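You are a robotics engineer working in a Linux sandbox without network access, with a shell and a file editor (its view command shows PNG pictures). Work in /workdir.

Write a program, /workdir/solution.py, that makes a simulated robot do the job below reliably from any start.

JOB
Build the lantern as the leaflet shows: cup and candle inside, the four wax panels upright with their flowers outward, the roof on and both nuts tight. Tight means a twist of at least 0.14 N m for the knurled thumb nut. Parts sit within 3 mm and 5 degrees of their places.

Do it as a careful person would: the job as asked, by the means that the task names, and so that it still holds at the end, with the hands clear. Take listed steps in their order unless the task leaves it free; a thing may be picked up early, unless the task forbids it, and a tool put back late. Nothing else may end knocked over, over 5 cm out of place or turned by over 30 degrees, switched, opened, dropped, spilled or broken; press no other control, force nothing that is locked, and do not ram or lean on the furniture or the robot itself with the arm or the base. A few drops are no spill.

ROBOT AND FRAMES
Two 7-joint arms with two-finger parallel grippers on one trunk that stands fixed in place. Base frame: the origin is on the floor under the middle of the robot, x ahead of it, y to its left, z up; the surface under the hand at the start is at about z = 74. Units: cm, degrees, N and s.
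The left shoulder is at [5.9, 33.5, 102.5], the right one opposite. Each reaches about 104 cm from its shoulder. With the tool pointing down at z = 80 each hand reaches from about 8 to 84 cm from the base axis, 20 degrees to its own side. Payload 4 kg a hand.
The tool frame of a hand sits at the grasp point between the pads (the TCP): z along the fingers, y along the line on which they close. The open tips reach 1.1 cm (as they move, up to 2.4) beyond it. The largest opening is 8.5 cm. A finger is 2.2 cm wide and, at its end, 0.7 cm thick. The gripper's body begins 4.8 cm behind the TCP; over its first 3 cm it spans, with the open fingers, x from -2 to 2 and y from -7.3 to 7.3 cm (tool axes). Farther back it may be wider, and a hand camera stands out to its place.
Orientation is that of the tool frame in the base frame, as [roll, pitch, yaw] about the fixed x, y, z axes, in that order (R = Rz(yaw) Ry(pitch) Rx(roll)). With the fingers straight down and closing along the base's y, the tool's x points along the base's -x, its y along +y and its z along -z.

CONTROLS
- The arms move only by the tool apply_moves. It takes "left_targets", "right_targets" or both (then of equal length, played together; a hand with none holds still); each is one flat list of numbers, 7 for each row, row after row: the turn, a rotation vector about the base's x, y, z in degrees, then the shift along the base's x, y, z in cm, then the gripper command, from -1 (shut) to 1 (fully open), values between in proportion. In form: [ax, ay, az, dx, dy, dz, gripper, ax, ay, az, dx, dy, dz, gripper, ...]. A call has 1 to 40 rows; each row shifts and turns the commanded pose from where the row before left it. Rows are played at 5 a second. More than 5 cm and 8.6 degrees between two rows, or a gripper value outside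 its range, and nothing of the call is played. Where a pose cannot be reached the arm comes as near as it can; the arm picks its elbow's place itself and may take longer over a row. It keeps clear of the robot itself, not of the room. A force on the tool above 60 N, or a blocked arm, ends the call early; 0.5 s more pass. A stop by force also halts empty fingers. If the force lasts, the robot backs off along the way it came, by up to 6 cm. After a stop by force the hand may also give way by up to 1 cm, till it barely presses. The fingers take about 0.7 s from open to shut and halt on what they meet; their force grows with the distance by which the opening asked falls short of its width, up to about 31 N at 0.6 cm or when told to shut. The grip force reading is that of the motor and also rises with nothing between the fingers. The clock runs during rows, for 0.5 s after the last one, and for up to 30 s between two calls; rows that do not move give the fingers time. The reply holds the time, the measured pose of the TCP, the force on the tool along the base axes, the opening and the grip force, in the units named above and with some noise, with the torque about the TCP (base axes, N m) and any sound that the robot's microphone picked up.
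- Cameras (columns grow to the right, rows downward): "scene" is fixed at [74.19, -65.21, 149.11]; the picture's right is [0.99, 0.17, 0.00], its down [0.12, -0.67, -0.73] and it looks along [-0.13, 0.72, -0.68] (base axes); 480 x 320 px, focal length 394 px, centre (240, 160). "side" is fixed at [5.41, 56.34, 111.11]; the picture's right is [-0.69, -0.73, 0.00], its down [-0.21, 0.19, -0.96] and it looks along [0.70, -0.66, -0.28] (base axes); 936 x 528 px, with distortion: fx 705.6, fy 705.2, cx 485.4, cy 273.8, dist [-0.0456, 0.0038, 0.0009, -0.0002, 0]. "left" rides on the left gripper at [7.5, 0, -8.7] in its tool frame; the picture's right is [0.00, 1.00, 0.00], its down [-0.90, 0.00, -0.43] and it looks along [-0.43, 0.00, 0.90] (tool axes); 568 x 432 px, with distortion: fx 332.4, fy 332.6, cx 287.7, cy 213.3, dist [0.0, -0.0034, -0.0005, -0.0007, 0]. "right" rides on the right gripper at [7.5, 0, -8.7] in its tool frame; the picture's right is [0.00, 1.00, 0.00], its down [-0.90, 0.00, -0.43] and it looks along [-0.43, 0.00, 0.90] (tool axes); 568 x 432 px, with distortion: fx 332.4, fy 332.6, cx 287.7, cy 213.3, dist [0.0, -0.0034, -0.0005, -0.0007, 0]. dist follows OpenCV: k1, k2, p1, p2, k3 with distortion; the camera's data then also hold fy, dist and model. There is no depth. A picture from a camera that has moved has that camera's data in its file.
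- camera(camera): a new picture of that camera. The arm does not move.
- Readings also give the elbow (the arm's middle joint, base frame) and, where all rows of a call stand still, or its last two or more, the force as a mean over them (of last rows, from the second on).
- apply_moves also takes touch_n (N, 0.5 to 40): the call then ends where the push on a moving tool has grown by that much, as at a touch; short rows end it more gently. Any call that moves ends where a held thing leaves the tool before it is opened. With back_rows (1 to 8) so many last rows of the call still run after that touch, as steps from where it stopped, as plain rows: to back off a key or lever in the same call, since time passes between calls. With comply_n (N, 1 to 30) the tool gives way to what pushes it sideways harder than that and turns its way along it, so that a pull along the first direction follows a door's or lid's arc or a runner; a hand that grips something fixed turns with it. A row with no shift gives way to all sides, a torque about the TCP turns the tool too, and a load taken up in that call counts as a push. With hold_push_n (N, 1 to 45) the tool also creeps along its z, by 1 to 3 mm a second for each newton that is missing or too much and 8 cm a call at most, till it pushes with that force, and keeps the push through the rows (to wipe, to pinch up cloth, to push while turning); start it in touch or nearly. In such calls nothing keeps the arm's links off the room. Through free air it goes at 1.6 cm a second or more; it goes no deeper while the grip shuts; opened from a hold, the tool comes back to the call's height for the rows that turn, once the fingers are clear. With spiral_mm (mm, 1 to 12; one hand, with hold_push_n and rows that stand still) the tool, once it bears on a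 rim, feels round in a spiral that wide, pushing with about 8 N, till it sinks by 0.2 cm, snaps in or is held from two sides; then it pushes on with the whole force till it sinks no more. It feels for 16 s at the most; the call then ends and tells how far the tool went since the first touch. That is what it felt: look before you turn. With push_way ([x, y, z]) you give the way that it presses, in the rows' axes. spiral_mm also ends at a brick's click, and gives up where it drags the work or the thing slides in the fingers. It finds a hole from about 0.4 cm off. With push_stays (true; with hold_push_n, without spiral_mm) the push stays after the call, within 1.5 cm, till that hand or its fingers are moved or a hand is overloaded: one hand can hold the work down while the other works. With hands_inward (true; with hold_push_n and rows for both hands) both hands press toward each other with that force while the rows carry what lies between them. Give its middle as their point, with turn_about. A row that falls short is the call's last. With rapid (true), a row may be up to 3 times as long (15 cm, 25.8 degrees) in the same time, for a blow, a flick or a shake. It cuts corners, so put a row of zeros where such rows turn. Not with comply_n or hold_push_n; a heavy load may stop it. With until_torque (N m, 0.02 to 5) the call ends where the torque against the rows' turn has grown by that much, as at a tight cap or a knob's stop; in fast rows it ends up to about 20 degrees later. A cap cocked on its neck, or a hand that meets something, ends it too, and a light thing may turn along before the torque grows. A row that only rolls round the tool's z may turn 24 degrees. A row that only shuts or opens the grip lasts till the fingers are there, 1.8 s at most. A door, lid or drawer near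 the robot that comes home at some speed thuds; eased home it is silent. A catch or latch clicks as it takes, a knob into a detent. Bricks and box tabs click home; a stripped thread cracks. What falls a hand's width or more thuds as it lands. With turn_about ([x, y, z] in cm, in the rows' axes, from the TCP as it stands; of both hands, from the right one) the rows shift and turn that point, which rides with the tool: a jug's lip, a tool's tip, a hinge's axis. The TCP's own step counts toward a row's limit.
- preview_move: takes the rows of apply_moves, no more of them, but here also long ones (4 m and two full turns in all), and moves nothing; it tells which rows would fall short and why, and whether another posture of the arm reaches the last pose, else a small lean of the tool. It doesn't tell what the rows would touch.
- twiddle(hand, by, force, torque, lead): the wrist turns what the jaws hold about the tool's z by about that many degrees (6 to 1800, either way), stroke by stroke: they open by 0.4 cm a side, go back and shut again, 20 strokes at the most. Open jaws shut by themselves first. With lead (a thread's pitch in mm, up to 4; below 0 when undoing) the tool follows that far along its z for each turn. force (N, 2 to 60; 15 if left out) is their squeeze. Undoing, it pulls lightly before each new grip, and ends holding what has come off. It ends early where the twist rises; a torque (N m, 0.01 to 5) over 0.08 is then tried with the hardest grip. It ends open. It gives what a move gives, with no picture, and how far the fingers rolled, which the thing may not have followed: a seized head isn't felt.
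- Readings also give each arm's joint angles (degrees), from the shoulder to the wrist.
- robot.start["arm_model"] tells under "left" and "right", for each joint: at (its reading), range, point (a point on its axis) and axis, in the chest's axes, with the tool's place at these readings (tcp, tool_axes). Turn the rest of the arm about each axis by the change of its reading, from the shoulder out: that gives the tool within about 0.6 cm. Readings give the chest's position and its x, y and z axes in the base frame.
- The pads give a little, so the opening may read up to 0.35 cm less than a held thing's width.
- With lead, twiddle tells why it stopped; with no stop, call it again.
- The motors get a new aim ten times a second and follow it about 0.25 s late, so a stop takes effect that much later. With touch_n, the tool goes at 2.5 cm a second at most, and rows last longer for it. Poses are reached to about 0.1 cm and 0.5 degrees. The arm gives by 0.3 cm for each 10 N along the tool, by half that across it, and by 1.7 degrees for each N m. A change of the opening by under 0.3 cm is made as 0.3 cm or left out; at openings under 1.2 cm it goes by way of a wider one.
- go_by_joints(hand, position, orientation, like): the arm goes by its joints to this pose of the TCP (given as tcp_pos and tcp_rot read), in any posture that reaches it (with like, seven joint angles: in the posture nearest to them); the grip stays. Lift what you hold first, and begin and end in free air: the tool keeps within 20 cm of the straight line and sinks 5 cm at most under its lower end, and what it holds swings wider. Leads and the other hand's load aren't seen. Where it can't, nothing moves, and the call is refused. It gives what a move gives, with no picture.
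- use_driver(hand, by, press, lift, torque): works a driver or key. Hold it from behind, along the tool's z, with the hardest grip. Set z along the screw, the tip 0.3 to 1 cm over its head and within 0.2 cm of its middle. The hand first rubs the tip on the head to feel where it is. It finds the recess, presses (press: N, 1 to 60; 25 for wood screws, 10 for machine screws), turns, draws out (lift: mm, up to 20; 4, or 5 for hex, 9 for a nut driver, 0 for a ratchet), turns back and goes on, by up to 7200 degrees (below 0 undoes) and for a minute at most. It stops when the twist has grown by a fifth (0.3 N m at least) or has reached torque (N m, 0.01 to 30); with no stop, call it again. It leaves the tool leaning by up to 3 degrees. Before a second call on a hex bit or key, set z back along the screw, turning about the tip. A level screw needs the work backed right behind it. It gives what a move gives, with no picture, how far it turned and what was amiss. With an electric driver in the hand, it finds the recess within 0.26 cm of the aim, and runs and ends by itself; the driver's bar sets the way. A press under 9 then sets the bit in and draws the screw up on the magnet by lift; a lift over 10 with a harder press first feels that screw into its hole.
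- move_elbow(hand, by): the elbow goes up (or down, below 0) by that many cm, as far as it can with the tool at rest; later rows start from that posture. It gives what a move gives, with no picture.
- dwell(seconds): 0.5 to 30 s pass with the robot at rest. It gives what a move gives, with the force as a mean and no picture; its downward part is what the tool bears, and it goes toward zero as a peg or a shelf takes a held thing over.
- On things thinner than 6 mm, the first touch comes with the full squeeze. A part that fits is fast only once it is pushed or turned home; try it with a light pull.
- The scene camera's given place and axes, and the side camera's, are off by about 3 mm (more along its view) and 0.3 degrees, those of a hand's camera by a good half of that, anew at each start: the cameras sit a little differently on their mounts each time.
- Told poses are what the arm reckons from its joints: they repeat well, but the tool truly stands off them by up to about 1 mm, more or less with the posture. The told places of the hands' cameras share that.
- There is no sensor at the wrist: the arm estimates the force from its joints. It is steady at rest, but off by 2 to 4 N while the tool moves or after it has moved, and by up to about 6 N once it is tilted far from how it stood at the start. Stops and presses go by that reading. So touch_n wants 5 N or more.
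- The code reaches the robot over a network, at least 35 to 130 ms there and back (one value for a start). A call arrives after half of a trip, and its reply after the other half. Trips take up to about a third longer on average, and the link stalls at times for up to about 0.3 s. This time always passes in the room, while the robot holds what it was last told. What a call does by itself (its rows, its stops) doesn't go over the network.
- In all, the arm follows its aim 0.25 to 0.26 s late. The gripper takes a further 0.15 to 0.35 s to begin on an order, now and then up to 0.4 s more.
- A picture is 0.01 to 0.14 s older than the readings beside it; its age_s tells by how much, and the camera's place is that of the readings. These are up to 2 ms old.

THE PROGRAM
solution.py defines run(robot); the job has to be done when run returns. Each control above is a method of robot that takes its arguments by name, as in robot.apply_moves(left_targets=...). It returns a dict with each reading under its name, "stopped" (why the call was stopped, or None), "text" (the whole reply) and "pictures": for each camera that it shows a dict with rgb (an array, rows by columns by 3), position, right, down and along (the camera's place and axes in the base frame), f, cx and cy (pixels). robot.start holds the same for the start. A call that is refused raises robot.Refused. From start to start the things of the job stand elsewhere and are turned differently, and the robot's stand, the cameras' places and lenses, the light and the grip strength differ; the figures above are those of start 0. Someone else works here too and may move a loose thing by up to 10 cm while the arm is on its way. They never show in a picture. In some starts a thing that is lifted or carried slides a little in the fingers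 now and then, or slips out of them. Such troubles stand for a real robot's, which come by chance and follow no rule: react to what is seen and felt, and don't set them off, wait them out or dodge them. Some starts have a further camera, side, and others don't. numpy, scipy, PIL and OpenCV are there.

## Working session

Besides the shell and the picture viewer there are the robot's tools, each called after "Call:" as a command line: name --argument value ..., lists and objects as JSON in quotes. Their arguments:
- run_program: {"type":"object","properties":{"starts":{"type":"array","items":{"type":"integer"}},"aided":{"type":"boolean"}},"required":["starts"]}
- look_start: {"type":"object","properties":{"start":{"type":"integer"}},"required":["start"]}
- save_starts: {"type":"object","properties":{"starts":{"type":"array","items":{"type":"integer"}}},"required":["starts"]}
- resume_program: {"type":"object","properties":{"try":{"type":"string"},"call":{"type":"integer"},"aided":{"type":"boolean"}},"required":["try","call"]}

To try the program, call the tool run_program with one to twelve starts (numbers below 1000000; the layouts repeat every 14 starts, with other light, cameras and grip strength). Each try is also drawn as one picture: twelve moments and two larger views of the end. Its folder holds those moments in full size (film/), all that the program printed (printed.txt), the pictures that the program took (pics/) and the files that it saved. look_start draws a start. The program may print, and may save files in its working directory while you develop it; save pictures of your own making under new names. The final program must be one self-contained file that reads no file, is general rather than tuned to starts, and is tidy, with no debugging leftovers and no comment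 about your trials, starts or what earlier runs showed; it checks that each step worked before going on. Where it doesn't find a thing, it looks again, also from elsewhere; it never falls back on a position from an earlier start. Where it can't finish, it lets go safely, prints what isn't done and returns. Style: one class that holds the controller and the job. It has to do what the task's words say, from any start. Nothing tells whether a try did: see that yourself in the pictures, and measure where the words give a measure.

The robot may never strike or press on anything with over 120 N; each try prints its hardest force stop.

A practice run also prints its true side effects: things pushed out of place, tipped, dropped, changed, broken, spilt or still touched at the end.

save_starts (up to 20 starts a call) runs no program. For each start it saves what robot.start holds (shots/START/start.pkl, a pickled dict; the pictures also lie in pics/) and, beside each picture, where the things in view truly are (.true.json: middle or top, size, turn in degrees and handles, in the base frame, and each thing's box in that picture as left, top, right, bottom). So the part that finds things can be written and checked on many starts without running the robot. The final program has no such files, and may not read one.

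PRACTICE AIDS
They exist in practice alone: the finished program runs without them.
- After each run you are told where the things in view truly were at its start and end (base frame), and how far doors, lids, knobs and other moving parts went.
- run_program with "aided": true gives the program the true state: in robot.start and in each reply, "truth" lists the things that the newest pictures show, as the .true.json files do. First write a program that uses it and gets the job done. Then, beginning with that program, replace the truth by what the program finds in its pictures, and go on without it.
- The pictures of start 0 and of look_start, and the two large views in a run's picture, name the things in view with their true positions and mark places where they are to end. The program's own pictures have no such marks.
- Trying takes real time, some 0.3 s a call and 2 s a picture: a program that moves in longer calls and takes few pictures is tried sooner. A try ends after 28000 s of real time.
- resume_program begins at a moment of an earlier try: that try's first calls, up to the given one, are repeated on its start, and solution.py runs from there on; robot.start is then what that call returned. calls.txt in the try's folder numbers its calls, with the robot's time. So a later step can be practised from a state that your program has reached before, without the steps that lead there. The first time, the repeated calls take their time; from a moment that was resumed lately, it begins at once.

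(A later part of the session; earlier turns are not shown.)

```bash
cd /workdir && cat dev/harness.py && cat dev/mock.py && cat dev/exp_drop.py && cat dev/exp_tip.py
```

```text
# ---- dev harness (not part of the final program)
import pickle, traceback, time as _time
np.set_printoptions(suppress=True, linewidth=200, precision=2)
_LOG = open('log.txt', 'w'); _VIEWS = []; _B = [None]; _N = [0]
_SH={'lantern frame':'frame','candle cup':'cup','votive candle':'candle','flower wax panel':'panel','lantern roof':'roof','knurled thumb nut':'nut','slotted panel block':'block','lantern leaflet':'leaflet'}
def _w(*a):
    print(*a, file=_LOG); _LOG.flush()
def _f(a):
    if isinstance(a, np.ndarray) and a.shape == (4, 4):
        return f'<{a[:3,3]} y{bearing(a[:3,0]):.1f} t{min(tilt_of(a),180-tilt_of(a)):.1f}>'
    if isinstance(a, Record): return 'rec'
    if isinstance(a, (list, tuple)) and a and isinstance(a[0], Record): return f'{len(a)} recs'
    if isinstance(a, float): return f'{a:.2f}'
    if callable(a): return 'fn'
    return str(a)
_fit0 = fit
def fit(views, shape, T, slack, *a, **k):
    r = _fit0(views, shape, T, slack, *a, **k)
    kind = next((n for n, q in KINDS.items() if q.shape is shape), 'other')
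    _w(f'      fit {kind} sup {r.support:.2f} n {r.count} d {r.T[:3,3]-T[:3,3]} r {turn_of(r.T@inv(T))} -> {_f(r.T)}')
    return r
_fm0 = fit_mount
def fit_mount(*a):
    r = _fm0(*a); _w(f'      mount sup {r.support:.2f} {r.mount[:3,3]} {turn_of(r.mount)} frame {_f(r.T)}'); return r
class _Robot:
    def __init__(s, robot): s._r = robot; s.start = robot.start
    def __getattr__(s, name):
        f = getattr(s._r, name)
        if not callable(f) or name == 'Refused': return f
        def g(**k):
            r = f(**k); _N[0] += 1
            if name == 'camera':
                b = _B[0]; tr = r.get('truth') or []
                tr = tr['things'] if isinstance(tr, dict) else tr
                _VIEWS.append(dict(hand=k['camera'], picture=r['pictures'][k['camera']], readings={q: v for q, v in b.readings.items() if q not in ('pictures', 'truth')},
                                   things={n: b.where(n) for n in b.things}, carriers={n: t.carrier for n, t in b.things.items()}, mount=dict(b.mount), truth=tr, call=_N[0]))
                _w(f'    #{_N[0]} VIEW {len(_VIEWS)-1}', ' '.join(f"{_SH.get(t['name'])}{t['centre']}y{t['yaw']:.0f}" + (f"t{t['tilt']}" if t.get('tilt') else '') for t in tr))
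            else:
                h = k.get('hand') or ('left' if 'left_targets' in k else 'right')
                n = len(k.get(h + '_targets', [])) // 7
                if h + '_tcp_pos' in r:
                    _w(f"    #{_N[0]} {name[:5]} {h[0]} n{n} t{r['clock']} p{r[h+'_tcp_pos']} r{r[h+'_tcp_rot']} F{r[h+'_wrist_force']} w{r[h+'_gripper_width']} g{r[h+'_gripper_force']} J3,7 {r[h+'_joint angles'][2]},{r[h+'_joint angles'][6]}", 'TOUCH' if 'as was asked' in (r['stopped'] or '') else (r['stopped'] or '')[:250], f"L{_f(_B[0].where(_B[0].load(h)) if 0 else pose(r[h+'_tcp_pos'], Rotation.from_euler('xyz', r[h+'_tcp_rot'], degrees=True).as_rotvec(degrees=True)) @ _B[0].things[_B[0].load(h)].local)}" if _B[0].load(h) else '')
                extra = [l for l in r['text'].split('\n') if not l.startswith(('left_', 'right_', 'clock', 'chest', 'stopped in row', 'left joints', 'right joints'))]
                if extra: _w('        TEXT', ' | '.join(extra)[:900])
            return r
        return g
def _trace(name):
    f = getattr(LanternBuilder, name)
    def g(self, *a, **k):
        _w(f'  > {name}', *[_f(x) for x in a])
        try: r = f(self, *a, **k)
        except Trouble as e:
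            _w(f'  ! {name}: {e}'); raise
        if r is not None and not isinstance(r, (list, Record)): _w(f'  < {name}', _f(r))
        return r
    setattr(LanternBuilder, name, g)
for _n in ('survey', 'pick', 'shift', 'seat', 'install', 'let_go', 'tighten', 'ready_frame', 'calibrate', 'put_back', 'inspect', 'set_down', 'tip', 'find_dropped', 'find_toppled_panel', 'pass_on'):
    if hasattr(LanternBuilder, _n): _trace(_n)
ROUNDS = 14
_ps0 = panel_slide
def panel_slide(*a):
    r = _ps0(*a); _w(f'      slide {r:.2f}'); return r
_fs0 = flower_share
def flower_share(*a):
    r = _fs0(*a); _w(f'      flowers side {a[2]} {r[0]:.2f} area {r[1]:.0f}'); return r
_insp = LanternBuilder.inspect
def _inspect(self, hand, name, seat):
    try: _insp(self, hand, name, seat)
    finally:
        if name in self.things:
            er = inv(seat) @ self.things[name].local; c = KINDS[kind_of(name)].height / 2 * UP
            _w(f'  INSPECT {name} {put(er, c) - c} {turn_of(er)}')
LanternBuilder.inspect = _inspect
def _verdict(robot):
    seen = {}
    for cam in ('scene',):
        tr = robot.camera(camera=cam).get('truth') or []
        tr = tr['things'] if isinstance(tr, dict) else tr
    _w('FINAL', ' '.join(f"{_SH.get(t['name'])}{t['centre']}y{t['yaw']:.0f}" + (f"t{t['tilt']}" if t.get('tilt') else '') for t in tr))
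def run(robot):
    b = _B[0] = LanternBuilder(_Robot(robot)); t = _time.process_time()
    try: b.build()
    except Exception:
        _w(traceback.format_exc()); print(traceback.format_exc()[-400:])
    _verdict(robot)
    _w('END', b.done, 'cpu', _time.process_time() - t, {n: _f(b.where(n)) for n in b.things})
    for v in _VIEWS:
        v['picture'] = dict(v['picture']); v['picture']['rgb'] = cv2.imencode('.png', v['picture']['rgb'])[1]
    pickle.dump(_VIEWS, open('views.pkl', 'wb'))
_fp0 = fit_posture
def fit_posture(*a):
    global fit
    f = fit; fit = _fit0
    try: r = _fp0(*a)
    finally: fit = f
    _w(f'      POSTURE {r[0]} sup {r[1].support:.2f} {_f(r[1].T)}'); return r
"""offline kinematic test of the planner: no physics, no pictures"""
from rv import *
import time
LAY=pickle.load(open('/workdir/dev/layouts.pkl','rb')); TAB=pickle.load(open('/workdir/dev/tables.pkl','rb'))
STARTS={n:{k:v for k,v in pickle.load(open(f'/workdir/shots/{n}/start.pkl','rb')).items() if k!='pictures'} for n in range(14)}
class R:
    class Refused(Exception): pass
class Mock(LanternBuilder):
    def __init__(s,n,rng):
        r=R(); r.start=STARTS[n]
        super().__init__(r); s.log=[]; s.T={h:s.home[h] for h in HANDS}; s.n=n; s.w={h:8.5 for h in HANDS}; s.warn={}; s.target=None
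        for h in HANDS: s.readings[h+'_joint angles']=[0]*7
        nuts=iter(NUTS)
        for k,c,y in LAY[n]:
            T=pose((*c[:2],74),y*UP)
            if k=='leaflet': T=T@pose((0,-9.4,0))
            if k=='panel': continue
            s.record(next(nuts) if k=='nut' else k,T)
        for name,y in zip(PANELS,SLOTS): s.record(name,s.where('block')@pose((0,y,SLOT_FLOOR),180*rng.integers(2)*UP),'block')
        if n in TAB: s.table=TAB[n]['table']
        else: s.table=ConvexHull(put(s.where('leaflet'),at_height(box(-33,35,-46,14),0))[:,:2]).equations
        s.mount={h:np.eye(4) for h in HANDS}
    def tool(s,h): return s.T[h]
    def opening(s,h): return s.w[h]
    def note(s,key,val):
        import traceback; key=f'{key}@{s.target}/'+'.'.join(f.name for f in traceback.extract_stack()[-6:-3]); s.warn[key]=min(s.warn.get(key,99),round(float(val),1))
    def order(s,control,**k):
        if control!='apply_moves': return 'torque'
        h='left' if 'left_targets' in k else 'right'; rows=np.reshape(k[h+'_targets'],(-1,7)); load=s.load(h)
        skip=[n for n in s.things if n==load or (n==s.target and not load)]
        obs={n:moved(KINDS[kind_of(n)].shape,s.where(n)) for n in s.things if n not in skip}; allobs=joined(*obs.values())
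        for r in rows:
            if norm(r[:3])>8.6 or norm(r[3:6])>5: s.note('ROW',-norm(r[3:6]))
            T=s.T[h].copy(); T[:3,:3]=pose(turn=r[:3])[:3,:3]@T[:3,:3]; T[:3,3]+=r[3:6]; s.T[h]=T
            sg=1 if h=='right' else -1; J=s.readings[h+'_joint angles']; j=J[6]*sg; J[6]=sg*(j+wrap(s.spin(h,T)-j))
            if abs(J[6])>172: s.note('J7',-abs(J[6]))
            w=(r[6]+1)/2*8.5
            s.w[h]=PARTS[kind_of(s.target)].width if w==0 else w
            d=norm(s.to_wrist(h,T))
            if d>73.2: s.note('far',-d)
            if d<33: s.note('near',d)
            if norm(T[:2,3]-s.T[other_hand(h)][:2,3])<17: s.note('hands',norm(T[:2,3]-s.T[other_hand(h)][:2,3]))
            if s.clearance(T,s.w[h],allobs)<0.5:
                for n,o in obs.items():
                    c=s.clearance(T,s.w[h],o)
                    if c<(0.5 if n=='leaflet' else -0.3): s.note('hit '+n,c)
            B=hand_balls(s.w[h]); low=np.min(put(T,B[:,:3])[:,2]-B[:,3])-74
            if low<-0.35: s.note('table',low)
            if load and 'leaflet' in obs:
                c=distance(obs['leaflet'],put(s.where(load),footprint(kind_of(load)))).min()
                if c<0.5: s.note('load-leaflet',c)
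    def look(s,h): return None
    def sight(s,*a): return True
    def face_panel(s,*a): return True
    def check_load(s,*a): pass
    def sight_stud(s,*a): pass
    def sight_carrier(s,*a): pass
    def survey(s):
        s.target='survey'; s.park_both()
        for hand,places in LOOKOUTS[0].items():
            s.park(other_hand(hand)); s.set_fingers(hand,FULL_OPENING)
            for reach,angle,lean in places:
                s.travel(hand,downward((*(s.shoulder[hand]+reach*toward(angle))[:2],HIGH),angle,lean),HIGH)
    def calibrate(s,h): s.target='cal'; s.look_around(h,s.where('frame')); s.calibrated.add(h)
    def park(s,h):
        if norm(s.tool(h)[:3,3]-s.home[h][:3,3])>1: s.travel(h,s.home[h])
    def pick(s,h,name,grip):
        s.target=name; s.log.append(f'{name}:{h[0]}'); super().pick(h,name,grip)
    def set_down(s,h,goal,lift):
        s.log.append(f'->{goal[:2,3].round()}l{lift:.0f}'); super().set_down(h,goal,lift)
    def seat(s,h,carrier,seat):
        super().seat(h,carrier,seat); s.log.append(f's{s.strain(h,s.T[h]):.0f}')
    def find_holes(s,h):
        if np.random.rand()<.5: s.record('roof',s.where('roof')@pose(turn=90*UP),h)
    def tighten(s,h): return True
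    def job(s,event=None):
        s.survey(); s.ready_frame(); k=0
        while s.next_parts():
            if event: event(s)
            s.install(s.next_parts()); k+=1
            if k>25: raise Trouble('loop')
        s.park_both()
def nudge(b,name,rng,far=10):
    for _ in range(200):
        d=rng.uniform(3,far)*toward(rng.uniform(0,360)); T=pose(d)@b.where(name)@pose(turn=rng.uniform(-20,20)*UP)
        pts=put(T,footprint(kind_of(name)) if name!='block' else at_height(square_ring(4.8,9.2,8),0))
        if np.max(pts[:,:2]@b.table[:,:2].T+b.table[:,2])>-1: continue
        if all(b.gaps(o,pts).min()>1.0 for o in b.carried_by(None) if o!=name):
            b.record(name,T); return T
def short(b): return ' '.join(b.log).replace('panel ','p').replace('nut ','n').replace('.','')
if __name__=='__main__':
    rng=np.random.default_rng(0)
    for n in map(int,sys.argv[1:]) if sys.argv[1:] else range(14):
        b=Mock(n,rng); t=time.process_time()
        try: b.job(); r='ok'
        except Trouble as e: r=str(e)
        print(n,r,round(time.process_time()-t,1),short(b),b.warn)


# dev: each panel is dropped beside its slot once, on purpose
STEPS = (PANELS,); ROUNDS = 16
_seat0 = LanternBuilder.seat; _dropped = []
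def _seat(self, hand, carrier, seat):
    if carrier == 'frame' and len(self.done) not in _dropped:
        _dropped.append(len(self.done))
        rng = np.random.default_rng(int(abs(self.readings['left_joint angles'][0] * 1000 + self.readings['clock'] * 10)))
        name = self.load(hand); hold = self.things[name].local; T = self.where(name); side = rng.choice([-1, 1])
        self.move(hand, raised(self.tool(hand), 2.0), 0.5)
        goal = raised(T, 1.6) @ pose((rng.uniform(-.6, .6), side * rng.uniform(0.6, 1.0), 0), (-side * 12, 0, rng.uniform(-6, 6)))
        self.move(hand, goal @ inv(hold), 0.3)
        del self.things[name]
        self.set_fingers(hand, 2.5); self.move(hand, drawn_back(self.tool(hand), 6), 1.0); self.play(hand, self.still(hand) * 3)
        raise Trouble('dropped on purpose')
    _seat0(self, hand, carrier, seat)
LanternBuilder.seat = _seat


def _knock(b, name, part):
    """dev: tips a part the wrong way, to make a fallen one"""
    k = kind_of(name); K = KINDS[k]
    length = {'nut': 2.06, 'candle': 3.6, 'toppled nut': 1.7}[k]; height = {'nut': 1.7, 'candle': 4.2, 'toppled nut': 2.06}[k]
    T0 = b.things.pop(name).local
    T = T0 @ pose(turn=180 * UP) if K.period else pose(T0[:3, 3], _RNG.uniform(-180, 180) * UP)
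    KINDS['fake'] = Record(shape=moved(K.shape, pose(turn=(180 if K.period else 0) * UP)), height=K.height, period=360, radius=K.radius, probes=K.probes,
                           tipped=pose((length / 2, 0, height / 2), (0, -90, 0)))
    PARTS['fake'] = part
    b.record('fake', T)
    b.tip('fake')


def _build(self):
    global _RNG
    _RNG = np.random.default_rng(int(self.readings['left_tcp_pos'][0] * 100))
    self.survey(); self.ready_frame()
    want = [list(NUTS)]; self.next_parts = lambda: want[0]; self.origin['nut'] = self.origin['candle'] = None
    def step(label, f):
        for _ in range(3):
            try: f(); break
            except Trouble as t:
                print(label, 'trouble', t); self.empty_hands(); self.survey()
        self.survey(); print(label, [n for n in self.things if kind_of(want[0][0]) in n])
    def up():
        for n in list(self.things):
            if 'ed ' in n: self.tip(n)
    def over():
        name = next((n for n in self.things if 'toppled' in n), None)
        if name: _knock(self, name, PARTS['toppled nut'])
    step('lay', lambda: _knock(self, min((n for n in NUTS if n in self.things), key=lambda n: self.where(n)[0, 3]), Record(width=2.08, tips=0.45, top=1.3, holds=[(0, 0)], headings=(0, 180))))
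    step('over', over); step('up', up); step('up', up)
    want[0] = ['candle']
    step('lay', lambda: _knock(self, 'candle', Record(width=3.6, tips=1.2, top=3.0, holds=[(0, 0)], headings=(0, 180))))
    step('up', up)
LanternBuilder.build = _build
```

```bash
cd /workdir && sed -n 1,330p src/a_vision.py
```

```text
"""Builds the wax panel lantern: cup, candle, four panels, roof and two thumb nuts.

Things are found by matching simple solid models to the pictures of the hand cameras.
Lengths are in cm, angles in degrees and forces in N; a pose is a 4 x 4 matrix.
"""
from itertools import chain, combinations, islice, product
from operator import attrgetter, itemgetter
from types import SimpleNamespace as Record

import cv2
import numpy as np
from numpy.linalg import inv, norm
from scipy.ndimage import binary_opening, gaussian_filter1d, label
from scipy.spatial import ConvexHull
from scipy.spatial.transform import Rotation

# ---------------------------------------------------------------- poses

UP = np.array([0.0, 0.0, 1.0])


def pose(place=(0, 0, 0), turn=(0, 0, 0)):
    """The pose with this origin and this rotation vector."""
    T = np.eye(4)
    T[:3, :3] = Rotation.from_rotvec(turn, degrees=True).as_matrix()
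    T[:3, 3] = place
    return T


def put(T, points):
    return np.asarray(points, float) @ T[:3, :3].T + T[:3, 3]


def turn_of(T):
    return Rotation.from_matrix(T[:3, :3]).as_rotvec(degrees=True)


def bearing(vector):
    return np.degrees(np.arctan2(vector[1], vector[0]))


def toward(angle):
    return np.array([np.cos(np.radians(angle)), np.sin(np.radians(angle)), 0.0])


def wrap(angle):
    return (angle + 180) % 360 - 180


def tilt_of(T):
    """The angle between a pose's z axis and the vertical."""
    return np.degrees(np.arccos(np.clip(T[2, 2], -1, 1)))


def downward(place, heading, lean=0.0):
    """A tool pose with the fingers down, the camera toward heading and the tips leaning that way."""
    return pose(place, heading * UP) @ pose(turn=(180, 0, 0)) @ pose(turn=(0, lean, 0))


# ---------------------------------------------------------------- solid models

TABLE, DARK, BRASS, RED, WAX, WOOD, UNKNOWN = range(7)
COLOURS = np.array([[115, 145, 168], [48, 49, 51], [150, 120, 35], [185, 55, 80],
                    [190, 185, 165], [130, 98, 62], [0, 0, 0]], np.float32)


def circle(radius, x=0.0, y=0.0, count=32):
    angles = np.arange(count) * 2 * np.pi / count
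    return np.c_[x + radius * np.cos(angles), y + radius * np.sin(angles)]


def box(x0, x1, y0, y1):
    return np.array([[x0, y0], [x1, y0], [x1, y1], [x0, y1]], float)


def rounded(half_x, half_y, radius):
    angles = np.radians(np.add.outer([0, 90, 180, 270], [0, 22.5, 45, 67.5, 90])).ravel()
    centres = np.repeat([[1, 1], [-1, 1], [-1, -1], [1, -1]], 5, 0) * [half_x - radius, half_y - radius]
    return centres + radius * np.c_[np.cos(angles), np.sin(angles)]


def at_height(points, z):
    return np.c_[points, np.full(len(points), z)]


def solid(foot, z0, z1, stuff, top=None):
    """A convex prism or frustum, as its face planes and its edges (two ends, two face normals)."""
    low, high = at_height(foot, z0), at_height(foot if top is None else top, z1)
    next_low, next_high = np.roll(low, -1, 0), np.roll(high, -1, 0)
    side = np.cross(next_low - low, high - low)
    side /= norm(side, axis=1)[:, None]
    side *= np.sign(np.sum(side * (low + high - (low + high).mean(0)), 1))[:, None]
    up = np.tile(UP, (len(low), 1))
    planes = np.r_[np.c_[side, np.sum(side * low, 1)], [[0, 0, -1, -z0], [0, 0, 1, z1]]]
    edges = np.concatenate([np.stack([low, next_low, side, -up], 1), np.stack([high, next_high, side, up], 1),
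                            np.stack([low, high, side, np.roll(side, 1, 0)], 1)])
    return Record(planes=planes, edges=edges, first=np.array([0]), stuff=np.array([stuff]))


def joined(*shapes):
    starts = np.cumsum([0] + [len(shape.planes) for shape in shapes])
    return Record(planes=np.concatenate([shape.planes for shape in shapes]),
                  edges=np.concatenate([shape.edges for shape in shapes]),
                  first=np.concatenate([shape.first + start for shape, start in zip(shapes, starts)]),
                  stuff=np.concatenate([shape.stuff for shape in shapes]))


def moved(shape, T):
    normals = shape.planes[:, :3] @ T[:3, :3].T
    edges = shape.edges @ T[:3, :3].T
    edges[:, :2] += T[:3, 3]
    return Record(planes=np.c_[normals, shape.planes[:, 3] + normals @ T[:3, 3]], edges=edges,
                  first=shape.first, stuff=shape.stuff)


def distance(shape, points):
    """A lower bound of each point's distance from the shape."""
    beyond = points @ shape.planes[:, :3].T - shape.planes[:, 3]
    return np.maximum.reduceat(beyond, shape.first, axis=-1).min(-1)


def cast(shape, eye, points):
    """Where the rays from the eye first meet the shape (1 is at the points), and what stuff they meet."""
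    slope = (points - eye) @ shape.planes[:, :3].T
    slope[np.abs(slope) < 1e-9] = 1e-9
    way = (shape.planes[:, 3] - shape.planes[:, :3] @ eye) / slope
    enter = np.maximum.reduceat(np.where(slope < 0, way, -np.inf), shape.first, 1)
    leave = np.minimum.reduceat(np.where(slope > 0, way, np.inf), shape.first, 1)
    enter[(enter > leave) | (enter < 0)] = np.inf
    first = enter.min(1)
    return first, np.where(np.isinf(first), TABLE, shape.stuff[enter.argmin(1)])


# ---------------------------------------------------------------- the kit

TABLE_Z = 74.0
WORK_MIDDLE, WORK_SPAN = (66, 0), 46     # the square in front of the robot in which things are looked for
BASE_TOP, POST_TOP, STUD_TOP = 1.4, 8.7, 10.0
RECESS_FLOOR, CUP_FLOOR, ROOF_PLATE = 0.9, 0.2, 0.3
GROOVE, POST = 4.4, 4.6      # from the frame's middle to a groove, and to the middle of a post
PANEL_HALF, PANEL_HEIGHT = 3.95, 7.2
SLOT_FLOOR, BLOCK_TOP = 0.6, 2.0
NUT_LEAD_IN = 0.4            # how far a nut sinks over its stud before the thread begins
SLOTS = (-7.2, -2.4, 2.4, 7.2)
CORNERS = np.array([[1, 1], [-1, 1], [-1, -1], [1, -1]])
STUDS = POST * CORNERS[::2]
STUD = joined(solid(circle(0.3, count=16), POST_TOP, STUD_TOP - 0.18, BRASS),
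              solid(circle(0.3, count=16), STUD_TOP - 0.18, STUD_TOP, BRASS, circle(0.18, count=16)))
WALL = solid(box(-150, 150, 21, 100), 0, 150, UNKNOWN)      # behind the leaflet


def frame_shape():
    sections = (box(4.0, 5.2, 4.0, 5.2), box(3.6, 4.01, 4.85, 5.2), box(4.85, 5.2, 3.6, 4.01), box(3.6, 4.1, 3.6, 4.1))
    return joined(solid(rounded(5.7, 5.7, 0.4), 0.12, BASE_TOP, DARK),
                  *[solid(section * corner, BASE_TOP, POST_TOP, DARK) for corner in CORNERS for section in sections],
                  *[moved(STUD, pose((x, y, 0))) for x, y in STUDS])


def square_ring(half_x, half_y, count=4):
    corners = CORNERS * [half_x, half_y]
    return np.concatenate([a + (b - a) * k / count for a, b in zip(corners, np.roll(corners, 1, 0))
                           for k in range(count)]).reshape(-1, 2)


def lined_up(x0, x1, y, count):
    return np.c_[np.linspace(x0, x1, count), np.full(count, y)]


# Each kind has a shape, its height, the turn after which it looks the same (0 if round), its radius on the
# table, and probes: points at one height that show a certain colour from every side.
KINDS = {
    'leaflet': Record(
        shape=joined(solid(box(-21, 21, 0, 19.5), 0, 26.5, UNKNOWN, box(-21, 21, 18.5, 19.5)), WALL),
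        height=26.5, period=360, radius=21.0,
        probes=[('pale', 0.6, lined_up(-20, 20, 0.7, 15)), ('solid', 6.0, lined_up(-20, 20, 5.5, 9)),
                ('solid', 0.0, lined_up(-19, 19, 9.0, 9)), ('free', 0.0, lined_up(-20, 20, -1.2, 15)),
                ('free', 0.0, np.array([[-22.5, 1.0], [22.5, 1.0], [-22.5, 4.0], [22.5, 4.0]]))]),
    'frame': Record(
        shape=frame_shape(), height=STUD_TOP, period=180, radius=8.0,
        probes=[('dark', 0.8, np.r_[square_ring(5.0, 5.0), circle(2.0, count=4)]),
                ('dark', 5.0, POST * CORNERS), ('dark', 7.8, POST * CORNERS), ('warm', 9.3, STUDS),
                ('free', 0.0, square_ring(7.0, 7.0))]),
    'block': Record(
        shape=joined(*[solid(box(-4.8, 4.8, y0, y1), 0, BLOCK_TOP, WOOD) for y0, y1 in
                       ((-9.2, -7.5), (-6.9, -2.7), (-2.1, 2.1), (2.7, 6.9), (7.5, 9.2))],
                     solid(box(-4.7, 4.7, -9.0, 9.0), 0, BLOCK_TOP - 0.02, DARK)),
        height=BLOCK_TOP, period=180, radius=10.4,
        probes=[('timber', 1.8, square_ring(4.3, 8.7, 6)),
                ('warm', 1.8, np.concatenate([lined_up(-3, 3, y, 3) for y in (-8.5, -4.8, 0, 4.8, 8.5)])),
                ('free', 0.0, square_ring(5.9, 10.3, 6))]),
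    'roof': Record(
        shape=joined(solid(rounded(5.8, 5.8, 0.5), 0, ROOF_PLATE, DARK),
                     solid(circle(3.6), ROOF_PLATE, 1.8, DARK, circle(1.69)), solid(circle(1.69), 1.8, 4.3, DARK),
                     solid(circle(1.75), 4.3, 4.6, BRASS), solid(circle(1.45), 4.3, 4.601, DARK)),
        height=4.6, period=90, radius=8.0,
        probes=[('dark', 0.2, square_ring(5.1, 5.1)), ('warm', 4.5, circle(1.6, count=12)),
                ('dark', 4.5, circle(0.5, count=4)), ('free', 0.0, square_ring(6.8, 6.8))]),
    'cup': Record(
        shape=solid(circle(2.2), 0, 2.2, BRASS), height=2.2, period=0, radius=2.2,
        probes=[('gold', 1.0, circle(0.9, count=6)), ('warm', 1.8, circle(1.8, count=10)),
                ('free', 0.0, circle(3.4, count=12))]),
    'candle': Record(
        shape=solid(circle(1.8), 0, 4.2, RED), height=5.4, period=0, radius=1.8,
        probes=[('red', 1.0, circle(1.2, count=8)), ('red', 4.0, circle(1.3, count=8)),
                ('free', 0.0, circle(3.2, count=12))]),
    'nut': Record(
        shape=joined(solid(circle(0.62), 0, 0.55, BRASS), solid(circle(1.03), 0.55, 1.55, BRASS),
                     solid(circle(1.03), 1.55, 1.7, BRASS, circle(0.9))),
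        height=1.7, period=0, radius=1.05,
        probes=[('gold', 1.2, circle(0.3, count=3)), ('warm', 1.2, circle(0.7, count=6)),
                ('free', 0.0, circle(2.0, count=10)), ('free', 1.2, circle(1.7, count=10))]),
    'panel': Record(
        shape=moved(solid(rounded(PANEL_HALF, 3.6, 0.08), -0.25, 0.25, WAX), pose((0, 0, 3.6), (90, 0, 0))),
        height=PANEL_HEIGHT, period=180, radius=4.0, tipped=pose(),
        probes=[('pale', 7.0, lined_up(-3.5, 3.5, 0, 8))]),
}


def fallen(kind, tipped, height, radius, probes=()):
    """A kind that lies with its foot toward x; tipping it that way brings the pose `tipped` upright."""
    return Record(shape=moved(KINDS[kind].shape, tipped), height=height, period=360, radius=radius, probes=probes,
                  tipped=tipped)


# A part that has fallen over counts as a kind of its own. The wick tells which way a candle lies.
# A leaning nut rests on its collar and its knurl. An upturned nut shows its bore, and its side mirrors the table.
KINDS['toppled candle'] = fallen('candle', pose((2.1, 0, 1.8), (0, -90, 0)), 3.6, 3.0,
                                 [('timber', 1.8, lined_up(-3.1, -2.5, 0, 4))])
KINDS['toppled panel'] = fallen('panel', pose((3.6, 0, 0.25), (0, -90, 0)) @ pose(turn=90 * UP), 0.5, 5.3,
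                                [('pale', 0.5, lined_up(-3.5, 3.5, x, 8)[:, ::-1]) for x in (-3.1, 0, 3.1)]
                                + [('not pale', 0.5, lined_up(-3.5, 3.5, x, 8)[:, ::-1]) for x in (-4.4, 4.4)]
                                + [('not pale', 0.5, lined_up(-4.7, 4.7, x, 2)[:, ::-1]) for x in (-2.5, 2.5)])
KINDS['toppled nut'] = fallen('nut', pose((0.85, 0, 1.03), (0, -90, 0)), 2.06, 1.3)
KINDS['leaning nut'] = fallen('nut', pose((0.7, 0, 0.48), (0, -51, 0)), 2.25, 1.3)
KINDS['upturned nut'] = Record(
    shape=joined(solid(circle(1.03), 0, 1.0, TABLE), solid(circle(1.04), 1.0, 1.05, BRASS),
                 solid(circle(0.62), 1.0, 1.7, BRASS), solid(circle(0.32), 1.0, 1.701, DARK)),
    height=1.7, period=0, radius=1.05, probes=(), tipped=pose((1.03, 0, 0.85), (0, -90, 0)))
FALLEN = {'candle': ('toppled candle',), 'nut': ('leaning nut', 'toppled nut', 'upturned nut')}
LYING = ('toppled panel', *chain(*FALLEN.values()))

# How a toppled panel may rest: on the table, on the block, sloping from one to the other, or against a neighbour.
RESTS = [pose(z * UP, (0, slope, 0)) for z, slope in ((0, 0), (BLOCK_TOP, 0), (1.3, -20), (4.8, 53))]


def seats(place, quarters):
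    return [pose(turn=90 * quarter * UP) @ pose(place) for quarter in quarters]


# How each part is held: its width between the pads, the heights of the finger tips and of the top of the hold
# above its foot, and where. How it is fitted: its seats in the frame, the turns about the vertical that a seat
# allows, the level in the frame at which it first meets its guide, how far short of its seat it may be let go,
# and how far off its seat it may then seem. A panel's flowers face its -y.
PARTS = {
    'frame': Record(width=1.6, tips=5.7, top=POST_TOP, holds=4.4 * CORNERS, headings=range(0, 360, 90)),
    'cup': Record(width=4.4, tips=0.8, top=2.2, holds=[(0, 0)], headings=range(0, 360, 15),
                  seats=seats((0, 0, RECESS_FLOOR), [0]), turns=(0, 90, 180, 270),
                  entry=BASE_TOP, short=0.28, leeway=0.45),
    'candle': Record(width=3.6, tips=2.4, top=4.2, holds=[(0, 0)], headings=range(0, 360, 15),
                     seats=seats((0, 0, RECESS_FLOOR + CUP_FLOOR), [0]), turns=(0, 90, 180, 270),
                     entry=RECESS_FLOOR + 2.2, short=0.9, leeway=0.55),
    'panel': Record(width=0.5, tips=4.6, top=PANEL_HEIGHT, holds=[(0, 0)], headings=(0, 180),
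                    seats=seats((0, -GROOVE, BASE_TOP), range(4)), turns=(0,),
                    entry=POST_TOP, short=1.0, leeway=0.3),
    'roof': Record(width=3.4, tips=2.3, top=4.6, holds=[(0, 0)], headings=range(0, 360, 15),
                   seats=seats((0, 0, POST_TOP), [0]), turns=(0, 180),
                   entry=STUD_TOP, short=0.3, leeway=0.35),
    'nut': Record(width=2.08, tips=0.5, top=1.6, holds=[(0, 0)], headings=range(0, 360, 15),
                  seats=seats((POST, POST, STUD_TOP - NUT_LEAD_IN), [0, 2]), turns=(0, 90, 180, 270),
                  entry=STUD_TOP, short=0.2, leeway=0.35),
    'toppled candle': Record(width=3.6, tips=0.65, top=3.6, holds=[(-0.2, 0)], headings=(0, 180)),
    'toppled panel': Record(width=2 * PANEL_HALF, tips=0.13, top=0.5, holds=[(-0.5, 0)], headings=(0, 180)),
    'leaning nut': Record(width=2.08, tips=0.2, top=2.0, holds=[(-0.3, 0)], headings=range(0, 360, 30)),
    'toppled nut': Record(width=1.9, tips=0.2, top=2.0, holds=[(-0.4, 0)], headings=range(0, 360, 30)),
    'upturned nut': Record(width=2.08, tips=0.2, top=1.2, holds=[(0, 0)], headings=range(0, 360, 30)),
}

# ---------------------------------------------------------------- the hand

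CAMERA = pose((7.5, 0, -8.7)) @ pose(turn=(0, -25.48, 0)) @ pose(turn=(0, 0, 90))
FULL_OPENING = 8.5
WRIST = 30.95       # from the TCP back to the wrist's centre
PAD_LENGTH, PAD_HALF_WIDTH, PAD_THICKNESS, PAD_ROUNDING = 3.75, 1.1, 0.7, 0.35


def tip_reach(opening):
    """How far the finger tips reach beyond the TCP; they advance as the linkage shuts."""
    return np.sqrt(32.66 - (opening / 2 - 0.5) ** 2) - 3.3


def pads_shape(opening):
    face = rounded(PAD_HALF_WIDTH, PAD_LENGTH / 2, PAD_ROUNDING)
    pad = solid(face, -PAD_THICKNESS / 2, PAD_THICKNESS / 2, DARK)
    y, z = (opening + PAD_THICKNESS) / 2, tip_reach(opening) - PAD_LENGTH / 2
    return joined(*[moved(pad, pose((0, side * y, z), (90, 0, 0))) for side in (-1, 1)])


def links_shape(opening):
    """A generous cover of the finger links behind the pads."""
    y, tip = opening / 2, tip_reach(opening)
    solids = []
    for side in ([1, -1], [1, 1]):
        solids += [solid(box(-0.9, 0.9, y + 0.6, y + 2.2) * side, tip - 3.5, tip - 0.1, UNKNOWN,
                         box(-0.9, 0.9, y + 0.6, y + 1.5) * side),
                   solid(box(-1.5, 1.5, y - 0.05, y + 2.4) * side, tip - 6.5, tip - 3.4, UNKNOWN),
                   solid(box(-2.0, 2.0, min(y + 0.3, 1.0), 7.5) * side, -8.0, tip - 4.4, UNKNOWN,
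                         box(-2.0, 2.0, y + 0.3, y + 3.4) * side)]
    return joined(*solids)


def hand_balls(opening):
    """Balls (x, y, z, radius in the tool frame) that cover the gripper, its camera and the wrist."""
    y, tip = opening / 2, tip_reach(opening)
    balls = [(x, y + 0.4, tip - back, 0.5) for x in (-0.65, 0.65) for back in (0.5, 1.5, 2.5, 3.5)]
    balls += [(0, y + 0.8, tip - back, 0.8) for back in (1.5, 2.8)]
    balls += [(0, y + 1.3, tip - 4.7, 1.5), (0, min(y + 2.4, 5.6), tip - 6.3, 2.0), (0, 2.2, -6.6, 2.1),
              (0, 4.9, -8.3, 2.0), (5.5, 2.5, -17.5, 2.6)]
    balls += [(x, -y, z, radius) for x, y, z, radius in balls]
    balls += [(0, 0, -z, 4.6) for z in (11, 14.5, 18, 22)] + [(7.9, 0, -9.8, 2.2), (5, 0, -11.5, 1.8)]
    return np.array(balls + [(0, 0, -WRIST, 9.0)])


# ---------------------------------------------------------------- pictures

def ramp(value, low, high):
    return np.clip((value - low) / (high - low), 0, 1)


def tones(rgb):
    """Lightness, yellowness and redness, in which the stuffs differ whatever the shade."""
```

```bash
cd /workdir && sed -n 330,640p src/a_vision.py
```

```text
    """Lightness, yellowness and redness, in which the stuffs differ whatever the shade."""
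    log = np.log(np.maximum(rgb, 0) + 12)
    red, green, blue = np.moveaxis(log, -1, 0)
    return np.stack([log.mean(-1), np.minimum(red + green - 2 * blue, 1.0), np.minimum(2 * (red - green), 1.0)], -1)


TONES = tones(COLOURS)


def balanced(rgb):
    """The picture scaled so that the table, its bluest wide area, has the usual colour."""
    rgb = rgb.astype(np.float32)
    pixels = cv2.blur(rgb, (5, 5))[::4, ::4].reshape(-1, 3)
    pixels = pixels[pixels[:, 2] > 0.6 * np.percentile(pixels[:, 2], 80)]
    blueness = (pixels[:, 2] - pixels[:, 0]) / (pixels[:, 2] + pixels[:, 0] + 1)
    table = np.median(pixels[blueness >= np.percentile(blueness, 65)], 0)
    return rgb * (COLOURS[TABLE] / np.maximum(table, 1))


def colour_maps(rgb):
    """For each colour name, how well each pixel fits it, from 0 to 1."""
    red, green, blue = np.moveaxis(cv2.GaussianBlur(rgb, (0, 0), 0.6), -1, 0)
    light = (red + green + blue) / COLOURS[TABLE].sum()
    warmth = (red - blue) / (red + blue + 20)
    yellow = (green - blue) / (green + blue + 20)
    free = ramp(light, 0.4, 0.52) * ramp(-warmth, 0.05, 0.1)
    warm, gold, dim = ramp(yellow, 0.06, 0.16), ramp(yellow, 0.24, 0.38), ramp(-light, -0.7, -0.52)
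    pale = ramp(light, 0.6, 0.8) * ramp(warmth, -0.08, -0.03) * ramp(-warmth, -0.24, -0.17)
    return {'free': free, 'solid': 1 - free, 'warm': warm, 'pale': pale, 'not pale': 1 - pale, 'gold': gold,
            'timber': np.maximum(warm, pale), 'blue': ramp(-warmth, 0.12, 0.165),
            'dark': dim * ramp(-warmth, -0.2, -0.1) * (1 - free),
            'red': ramp((red - green) / (red + green + 20), 0.15, 0.3) * ramp(-yellow, -0.08, 0.0)}


def make_view(picture, tool, mount, opening):
    """A hand camera's picture with its pose; mount corrects the camera's nominal place on the tool."""
    rgb = balanced(picture['rgb'])
    return Record(rgb=rgb, tones=tones(rgb), maps=None, screens=[], T=tool @ CAMERA @ mount, tool=tool,
                  opening=opening, focal=np.array([picture['f'], picture.get('fy', picture['f'])]),
                  centre=np.array([picture['cx'], picture['cy']]) - 0.5, lens=picture.get('dist', np.zeros(5)))


def altered(view, **changes):
    return Record(**{**vars(view), 'maps': None, **changes})


def hand_in(view):
    return moved(joined(pads_shape(view.opening), links_shape(view.opening)), view.tool)


def project(view, points):
    local = (points - view.T[:3, 3]) @ view.T[:3, :3]
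    depth = np.maximum(local[..., 2], 1e-3)
    x, y = np.clip(local[..., 0] / depth, -3, 3), np.clip(local[..., 1] / depth, -3, 3)
    k1, k2, p1, p2 = view.lens[:4]
    r2 = np.minimum(x * x + y * y, 2)
    scale = 1 + k1 * r2 + k2 * r2 * r2
    return np.stack([x * scale + 2 * p1 * x * y + p2 * (r2 + 2 * x * x),
                     y * scale + 2 * p2 * x * y + p1 * (r2 + 2 * y * y)], -1) * view.focal + view.centre


def sample(image, pixels):
    """The image's values at a two-dimensional array of pixel places; zero outside."""
    return cv2.remap(image, pixels.astype(np.float32), None, cv2.INTER_LINEAR)


def maps_of(view):
    """The view's colour maps, blanked where the hand or a screening shape hides the table; 'seen' marks the rest."""
    if view.maps is None:
        height, width = view.rgb.shape[:2]
        columns, rows = np.meshgrid(np.arange(2, width, 4), np.arange(2, height, 4))
        rays = np.c_[(np.c_[columns.ravel(), rows.ravel()] - view.centre) / view.focal, np.ones(rows.size)]
        ways = [cast(shape, view.T[:3, 3], put(view.T, rays))[0] for shape in (hand_in(view), *view.screens)]
        clear = np.isinf(ways).all(0).reshape(rows.shape)
        seen = cv2.erode(cv2.resize(clear.astype(np.float32), (width, height)), np.ones((9, 9), np.uint8))
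        view.maps = {name: fits * seen for name, fits in colour_maps(view.rgb).items()}
        view.maps['seen'] = seen
    return view.maps


def floor_grid(centre, span, step):
    """A square grid of points on the table."""
    axis = np.arange(-round(span / step), round(span / step) + 1) * step
    return np.stack(np.meshgrid(centre[0] + axis, centre[1] + axis, [TABLE_Z], indexing='ij'), -1)[:, :, 0]


def evidence(views, colour, points):
    """How well points fit a colour: free space needs one view that sees the table, a solid needs them all."""
    pixels = [project(view, points) for view in views]
    fits = np.array([sample(maps_of(view)[colour], at) for view, at in zip(views, pixels)])
    seen = np.sum([sample(maps_of(view)['seen'], at) for view, at in zip(views, pixels)], 0)
    unseen = np.maximum(1 - seen, 0)
    return (fits.max(0) if colour == 'free' else fits.sum(0) / np.maximum(seen, 1)) + 0.35 * unseen


def likeness(views, kind, T):
    """How well a thing's own colours show where it would be in this pose, from 0 to 1."""
    return min((evidence(views, colour, put(T, at_height(points, z))[None]).mean()
                for colour, z, points in KINDS[kind].probes if colour != 'free'), default=0.0)


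def table_outline(views):
    """The lines (x, y, offset) that bound the largest stretch of blue table in the views."""
    grid = floor_grid(WORK_MIDDLE, WORK_SPAN, 0.5)
    blue = cv2.blur(evidence(views, 'blue', grid), (3, 3)) > 0.55
    labels, _ = label(binary_opening(blue, np.ones((5, 5))))
    return ConvexHull(grid[labels == 1 + np.bincount(labels.ravel())[1:].argmax()][:, :2]).equations


def search(views, kind, centre, span, step=0.4, rest=pose()):
    """The likeliest places around a centre of a kind of thing that rests so, as (score, pose), the best first."""
    probes = [(colour, put(rest, at_height(points, z))) for colour, z, points in KINDS[kind].probes]
    border = int(max(norm(points[:, :2], axis=1).max() for _, points in probes) / step) + 2
    grid = floor_grid(centre, span + border * step, step)
    layers = [evidence(views, colour, grid + points[0, 2] * UP).astype(np.float32) for colour, points in probes]
    size = len(grid) - 2 * border
    best, best_yaw = np.zeros((size, size)), np.zeros((size, size))
    for yaw in np.arange(0, KINDS[kind].period or 1, 3 if kind == 'leaflet' else 5):
        score = 1.0
        for layer, (_, points) in zip(layers, probes):
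            cells = np.round(put(pose(turn=yaw * UP), points)[:, :2] / step).astype(int) + border
            score = score * (0.02 + sum(layer[i:i + size, j:j + size] for i, j in cells) / len(cells))
        best_yaw[score > best] = yaw
        best = np.maximum(best, score)
    best = cv2.GaussianBlur(best, (0, 0), 0.7) ** (1 / len(probes))
    places = grid[border:-border, border:-border]
    found = []
    for _ in range(5):
        cell = np.unravel_index(best.argmax(), best.shape)
        found.append((best[cell], pose(places[cell], best_yaw[cell] * UP) @ rest))
        best[norm(places - places[cell], axis=2) < max(2.0, 0.6 * KINDS[kind].radius)] = 0
    return found


def outline(view, shape, around):
    """Visible points on the shape's edges where two stuffs meet in the picture."""
    eye = view.T[:3, 3]
    start, end, normal_a, normal_b = shape.edges.transpose(1, 0, 2)
    front_a, front_b = np.sum((eye - start) * normal_a, 1) > 0, np.sum((eye - start) * normal_b, 1) > 0
    shown = (front_a != front_b) | (front_a & (np.sum(normal_a * normal_b, 1) < 0.7))
    start, end = start[shown], end[shown]
    lengths = norm(project(view, start) - project(view, end), axis=1)
    counts = np.clip(np.round(lengths / 3), lengths > 0.5, 100).astype(int)
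    edge = np.repeat(np.arange(len(counts)), counts)
    share = (np.arange(len(edge)) - np.repeat(np.cumsum(counts) - counts, counts) + 0.5) / counts[edge]
    points = start[edge] + (end - start)[edge] * share[:, None]
    across = np.cross((end - start)[edge], points - eye)
    across *= (norm(points - eye, axis=1) / norm(across, axis=1) / view.focal[0])[:, None]
    scene = joined(shape, *around)
    pixels = project(view, points)
    keep = np.all((pixels > 5) & (pixels < np.array(view.rgb.shape[1::-1]) - 6), 1)
    keep[keep] = cast(scene, eye, points[keep])[0] > 0.998
    points, across, pixels = points[keep], across[keep], pixels[keep]
    far_a, a, b, far_b = [cast(scene, eye, points + k * across)[1] for k in (-2.5, -0.05, 0.05, 2.5)]
    keep = (a == far_a) & (b == far_b) & (a != b) & (a != UNKNOWN) & (b != UNKNOWN)
    keep &= norm(TONES[a] - TONES[b], axis=1) > 0.6
    normals = project(view, points + across) - pixels
    normals /= norm(normals, axis=1)[:, None]
    return Record(points=points[keep], pixels=pixels[keep], normals=normals[keep],
                  contrast=(TONES[b] - TONES[a])[keep])


def find_edges(view, line, reach):
    """For each outline point the nearest fitting edge in the picture, and whether there is one."""
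    if not len(line.points):
        return line.pixels, np.zeros(0, bool)
    pitch = 0.25
    offsets = np.arange(-reach - 3, reach + 3.01, pitch)
    pixels = line.pixels[:, None] + offsets[:, None] * line.normals[:, None]
    index = np.arange(len(pixels))

    def slope(profiles, direction):
        along = np.einsum('ijk,ik->ij', profiles, direction) / (np.sum(direction ** 2, 1)[:, None] + 1e-6)
        return gaussian_filter1d(along, 0.7 / pitch, axis=1, order=1, mode='nearest') / pitch

    rough = slope(sample(view.tones, pixels), line.contrast)
    peaks = (rough >= np.roll(rough, 1, 1)) & (rough >= np.roll(rough, -1, 1)) & (np.abs(offsets) <= reach)
    strength = rough * peaks * (1 - 0.4 * (offsets / reach) ** 2)
    peak = np.clip(strength.argmax(1), 8, len(offsets) - 9)
    colours = sample(view.rgb, pixels)
    fine = slope(colours, colours[index, peak + 7] - colours[index, peak - 7])
    top = np.where(np.abs(offsets - offsets[peak, None]) <= 1, fine, -np.inf).argmax(1)
    before, at, after = fine[index, top - 1], fine[index, top], fine[index, top + 1]
    shift = offsets[top] + pitch * np.clip(0.5 * (before - after) / np.minimum(before - 2 * at + after, -1e-9), -1, 1)
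    return line.pixels + shift[:, None] * line.normals, strength.max(1) > 0.06


def align(trace, slack, reaches):
    """Finds the small motions (shift, turn) that lay outlines on the edges in their pictures.

    trace(*motions) lists (view, outline, locate), where locate(*other_motions) gives the outline's pixels.
    slack holds, for each motion, the expected sizes of its six components. Returns the motions as poses,
    the share of the outline that lies on edges, and the number of outline points.
    """
    def motions(x):
        return [pose(part[:3], part[3:]) for part in x.reshape(-1, 6)]

    slack = np.maximum(np.ravel(slack), 1e-4)
    x, units, support, count = np.zeros(len(slack)), np.eye(len(slack)), 0.0, 0
    for reach in reaches:
        marks = [(line, locate, *find_edges(view, line, reach)) for view, line, locate in trace(*motions(x))]
        count = sum(len(line.points) for line, *_ in marks)
        if count < 8:
            return motions(x), 0.0, count

        def misses(x):
            tried = motions(x)
            return np.concatenate([np.sum((locate(*tried) - edges) * line.normals, 1)[found]
                                   for line, locate, edges, found in marks])

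        miss = misses(x)
        change = np.stack([(misses(x + 1e-3 * unit) - miss) / 1e-3 for unit in units], 1) * slack
        for _ in range(4):
            weighted = change.T / (1 + (miss / (0.25 * reach)) ** 2) / max(0.25 * reach, 0.8) ** 2
            x = x - slack * np.linalg.solve(weighted @ change + units, weighted @ miss + x / slack)
            miss = misses(x)
        support = np.sum(np.exp(-miss ** 2 / 2)) / count
    return motions(x), support, count


def fit(views, shape, T, slack, around=(), pivot=None, reaches=(12, 6, 3, 2)):
    """Refines a shape's pose. slack is in the axes of pivot (the pose itself if left out)."""
    pivot = T if pivot is None else pivot
    local = inv(pivot) @ T

    def trace(motion):
        for view in views:
            line = outline(view, moved(shape, pivot @ motion @ local), [hand_in(view), *around])
            points = put(inv(pivot @ motion), line.points)
            yield view, line, lambda other, v=view, p=points: project(v, put(pivot @ other, p))

    (motion,), support, count = align(trace, [slack], reaches)
    return Record(T=pivot @ motion @ local, support=support, count=count)


def best_fit(views, shape, starts, slack, around, pivot=None):
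    matches = [fit(views, shape, T, slack, around, pivot) for T in starts]
    return max(matches, key=lambda match: match.support * min(match.count, 30))


def fit_posture(views, kind, T, around):
    """Whether a part near this pose stands or how it has fallen, as its kind and its fit."""
    ranked = []
    for posture in (kind, *FALLEN[kind]):
        for yaw in range(0, KINDS[posture].period or 1, 30):
            match = fit(views, KINDS[posture].shape, T @ pose(turn=yaw * UP), (1, 1, 0, 0, 0, 15), around)
            mark = likeness(views, posture, match.T) if posture != kind else 0
            ranked.append((match.support + max(mark - 0.3, 0), posture, match))
    return max(ranked, key=itemgetter(0))[1:]


def fit_mount(views, shape, T, slack, around=()):
    """How a camera truly sits on its hand, from views of a shape whose own pose has this slack."""
    def trace(mount, motion):
        for view in views:
            line = outline(altered(view, T=view.T @ mount), moved(shape, T @ motion), [hand_in(view), *around])
            points = put(inv(T @ motion), line.points)
            yield view, line, lambda a, b, v=view, p=points: project(v, put(v.T @ inv(a) @ inv(v.T) @ T @ b, p))

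    (mount, motion), support, _ = align(trace, [(0.2, 0.2, 0.3, 0.25, 0.25, 0.25), slack], (14, 8, 4, 2, 2))
    return Record(mount=mount, T=T @ motion, support=support)


def panel_slide(view, T):
    """How far a held panel is below this pose. Seen edge-on, it ends at the first step in colour past the pads."""
    corners = put(inv(view.tool) @ T, [(x, 0, PANEL_HEIGHT) for x in (-PANEL_HALF, PANEL_HALF)])
    x, _, depth = min(corners, key=itemgetter(0))
    depths = tip_reach(view.opening) - np.arange(0.6, 3.3, 0.02)
    strip = np.stack(np.meshgrid(x, np.linspace(-0.15, 0.15, 9), depths), -1)[:, 0]
    profile = tones(sample(view.rgb, project(view, put(view.tool, strip))).mean(0)) * [0.5, 3, 0.5]
    steps = norm(gaussian_filter1d(profile, 4.5, 0, 1, mode='nearest'), axis=1)
    clear = np.flatnonzero(steps > 0.028)
    return depths[clear[0] + steps[clear[0]:clear[0] + 20].argmax()] - depth if len(clear) else 0.0


def flower_share(views, T, side, around):
    """How much of a panel's face (side is -1 or 1 along its y) is coloured, and how many pixels show it."""
    xs, zs = np.meshgrid(np.linspace(-2.8, 2.8, 15), np.linspace(3.6, 6.2, 8))
    points = put(T, np.c_[xs.ravel(), np.full(xs.size, 0.26 * side), zs.ravel()])
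    coloured = area = 0.0
    for view in views:
        eye = view.T[:3, 3]
        rays = eye - points
        facing = side * rays @ T[:3, 1] / norm(rays, axis=1)
        pixels = project(view, points)[None]
        shown = (facing > 0.2) & (sample(maps_of(view)['seen'], pixels)[0] > 0.9)
        shown &= cast(joined(*around), eye, points)[0] > 0.99
        weight = shown * 0.15 * facing * (view.focal[0] / norm(rays, axis=1)) ** 2
        red, green, blue = np.log(sample(view.rgb, pixels)[0] + 12).T
        coloured += weight @ ((red - green > 0.2) | (blue - green > 0.15))
        area += weight.sum()
    return coloured / max(area, 1), area


def spot_contrast(view, points, inner, outer):
    """For each point of a level face, how much the colour within inner differs from the ring at outer."""
    def colours(radius):
        ring = points[:, None] + at_height(circle(radius, count=8), 0)
        return sample(view.rgb, project(view, ring))

    seen = sample(maps_of(view)['seen'], project(view, points)[None])[0] > 0.9
    return seen * norm(colours(inner).mean(1) - np.median(colours(outer), 1), axis=1)
```

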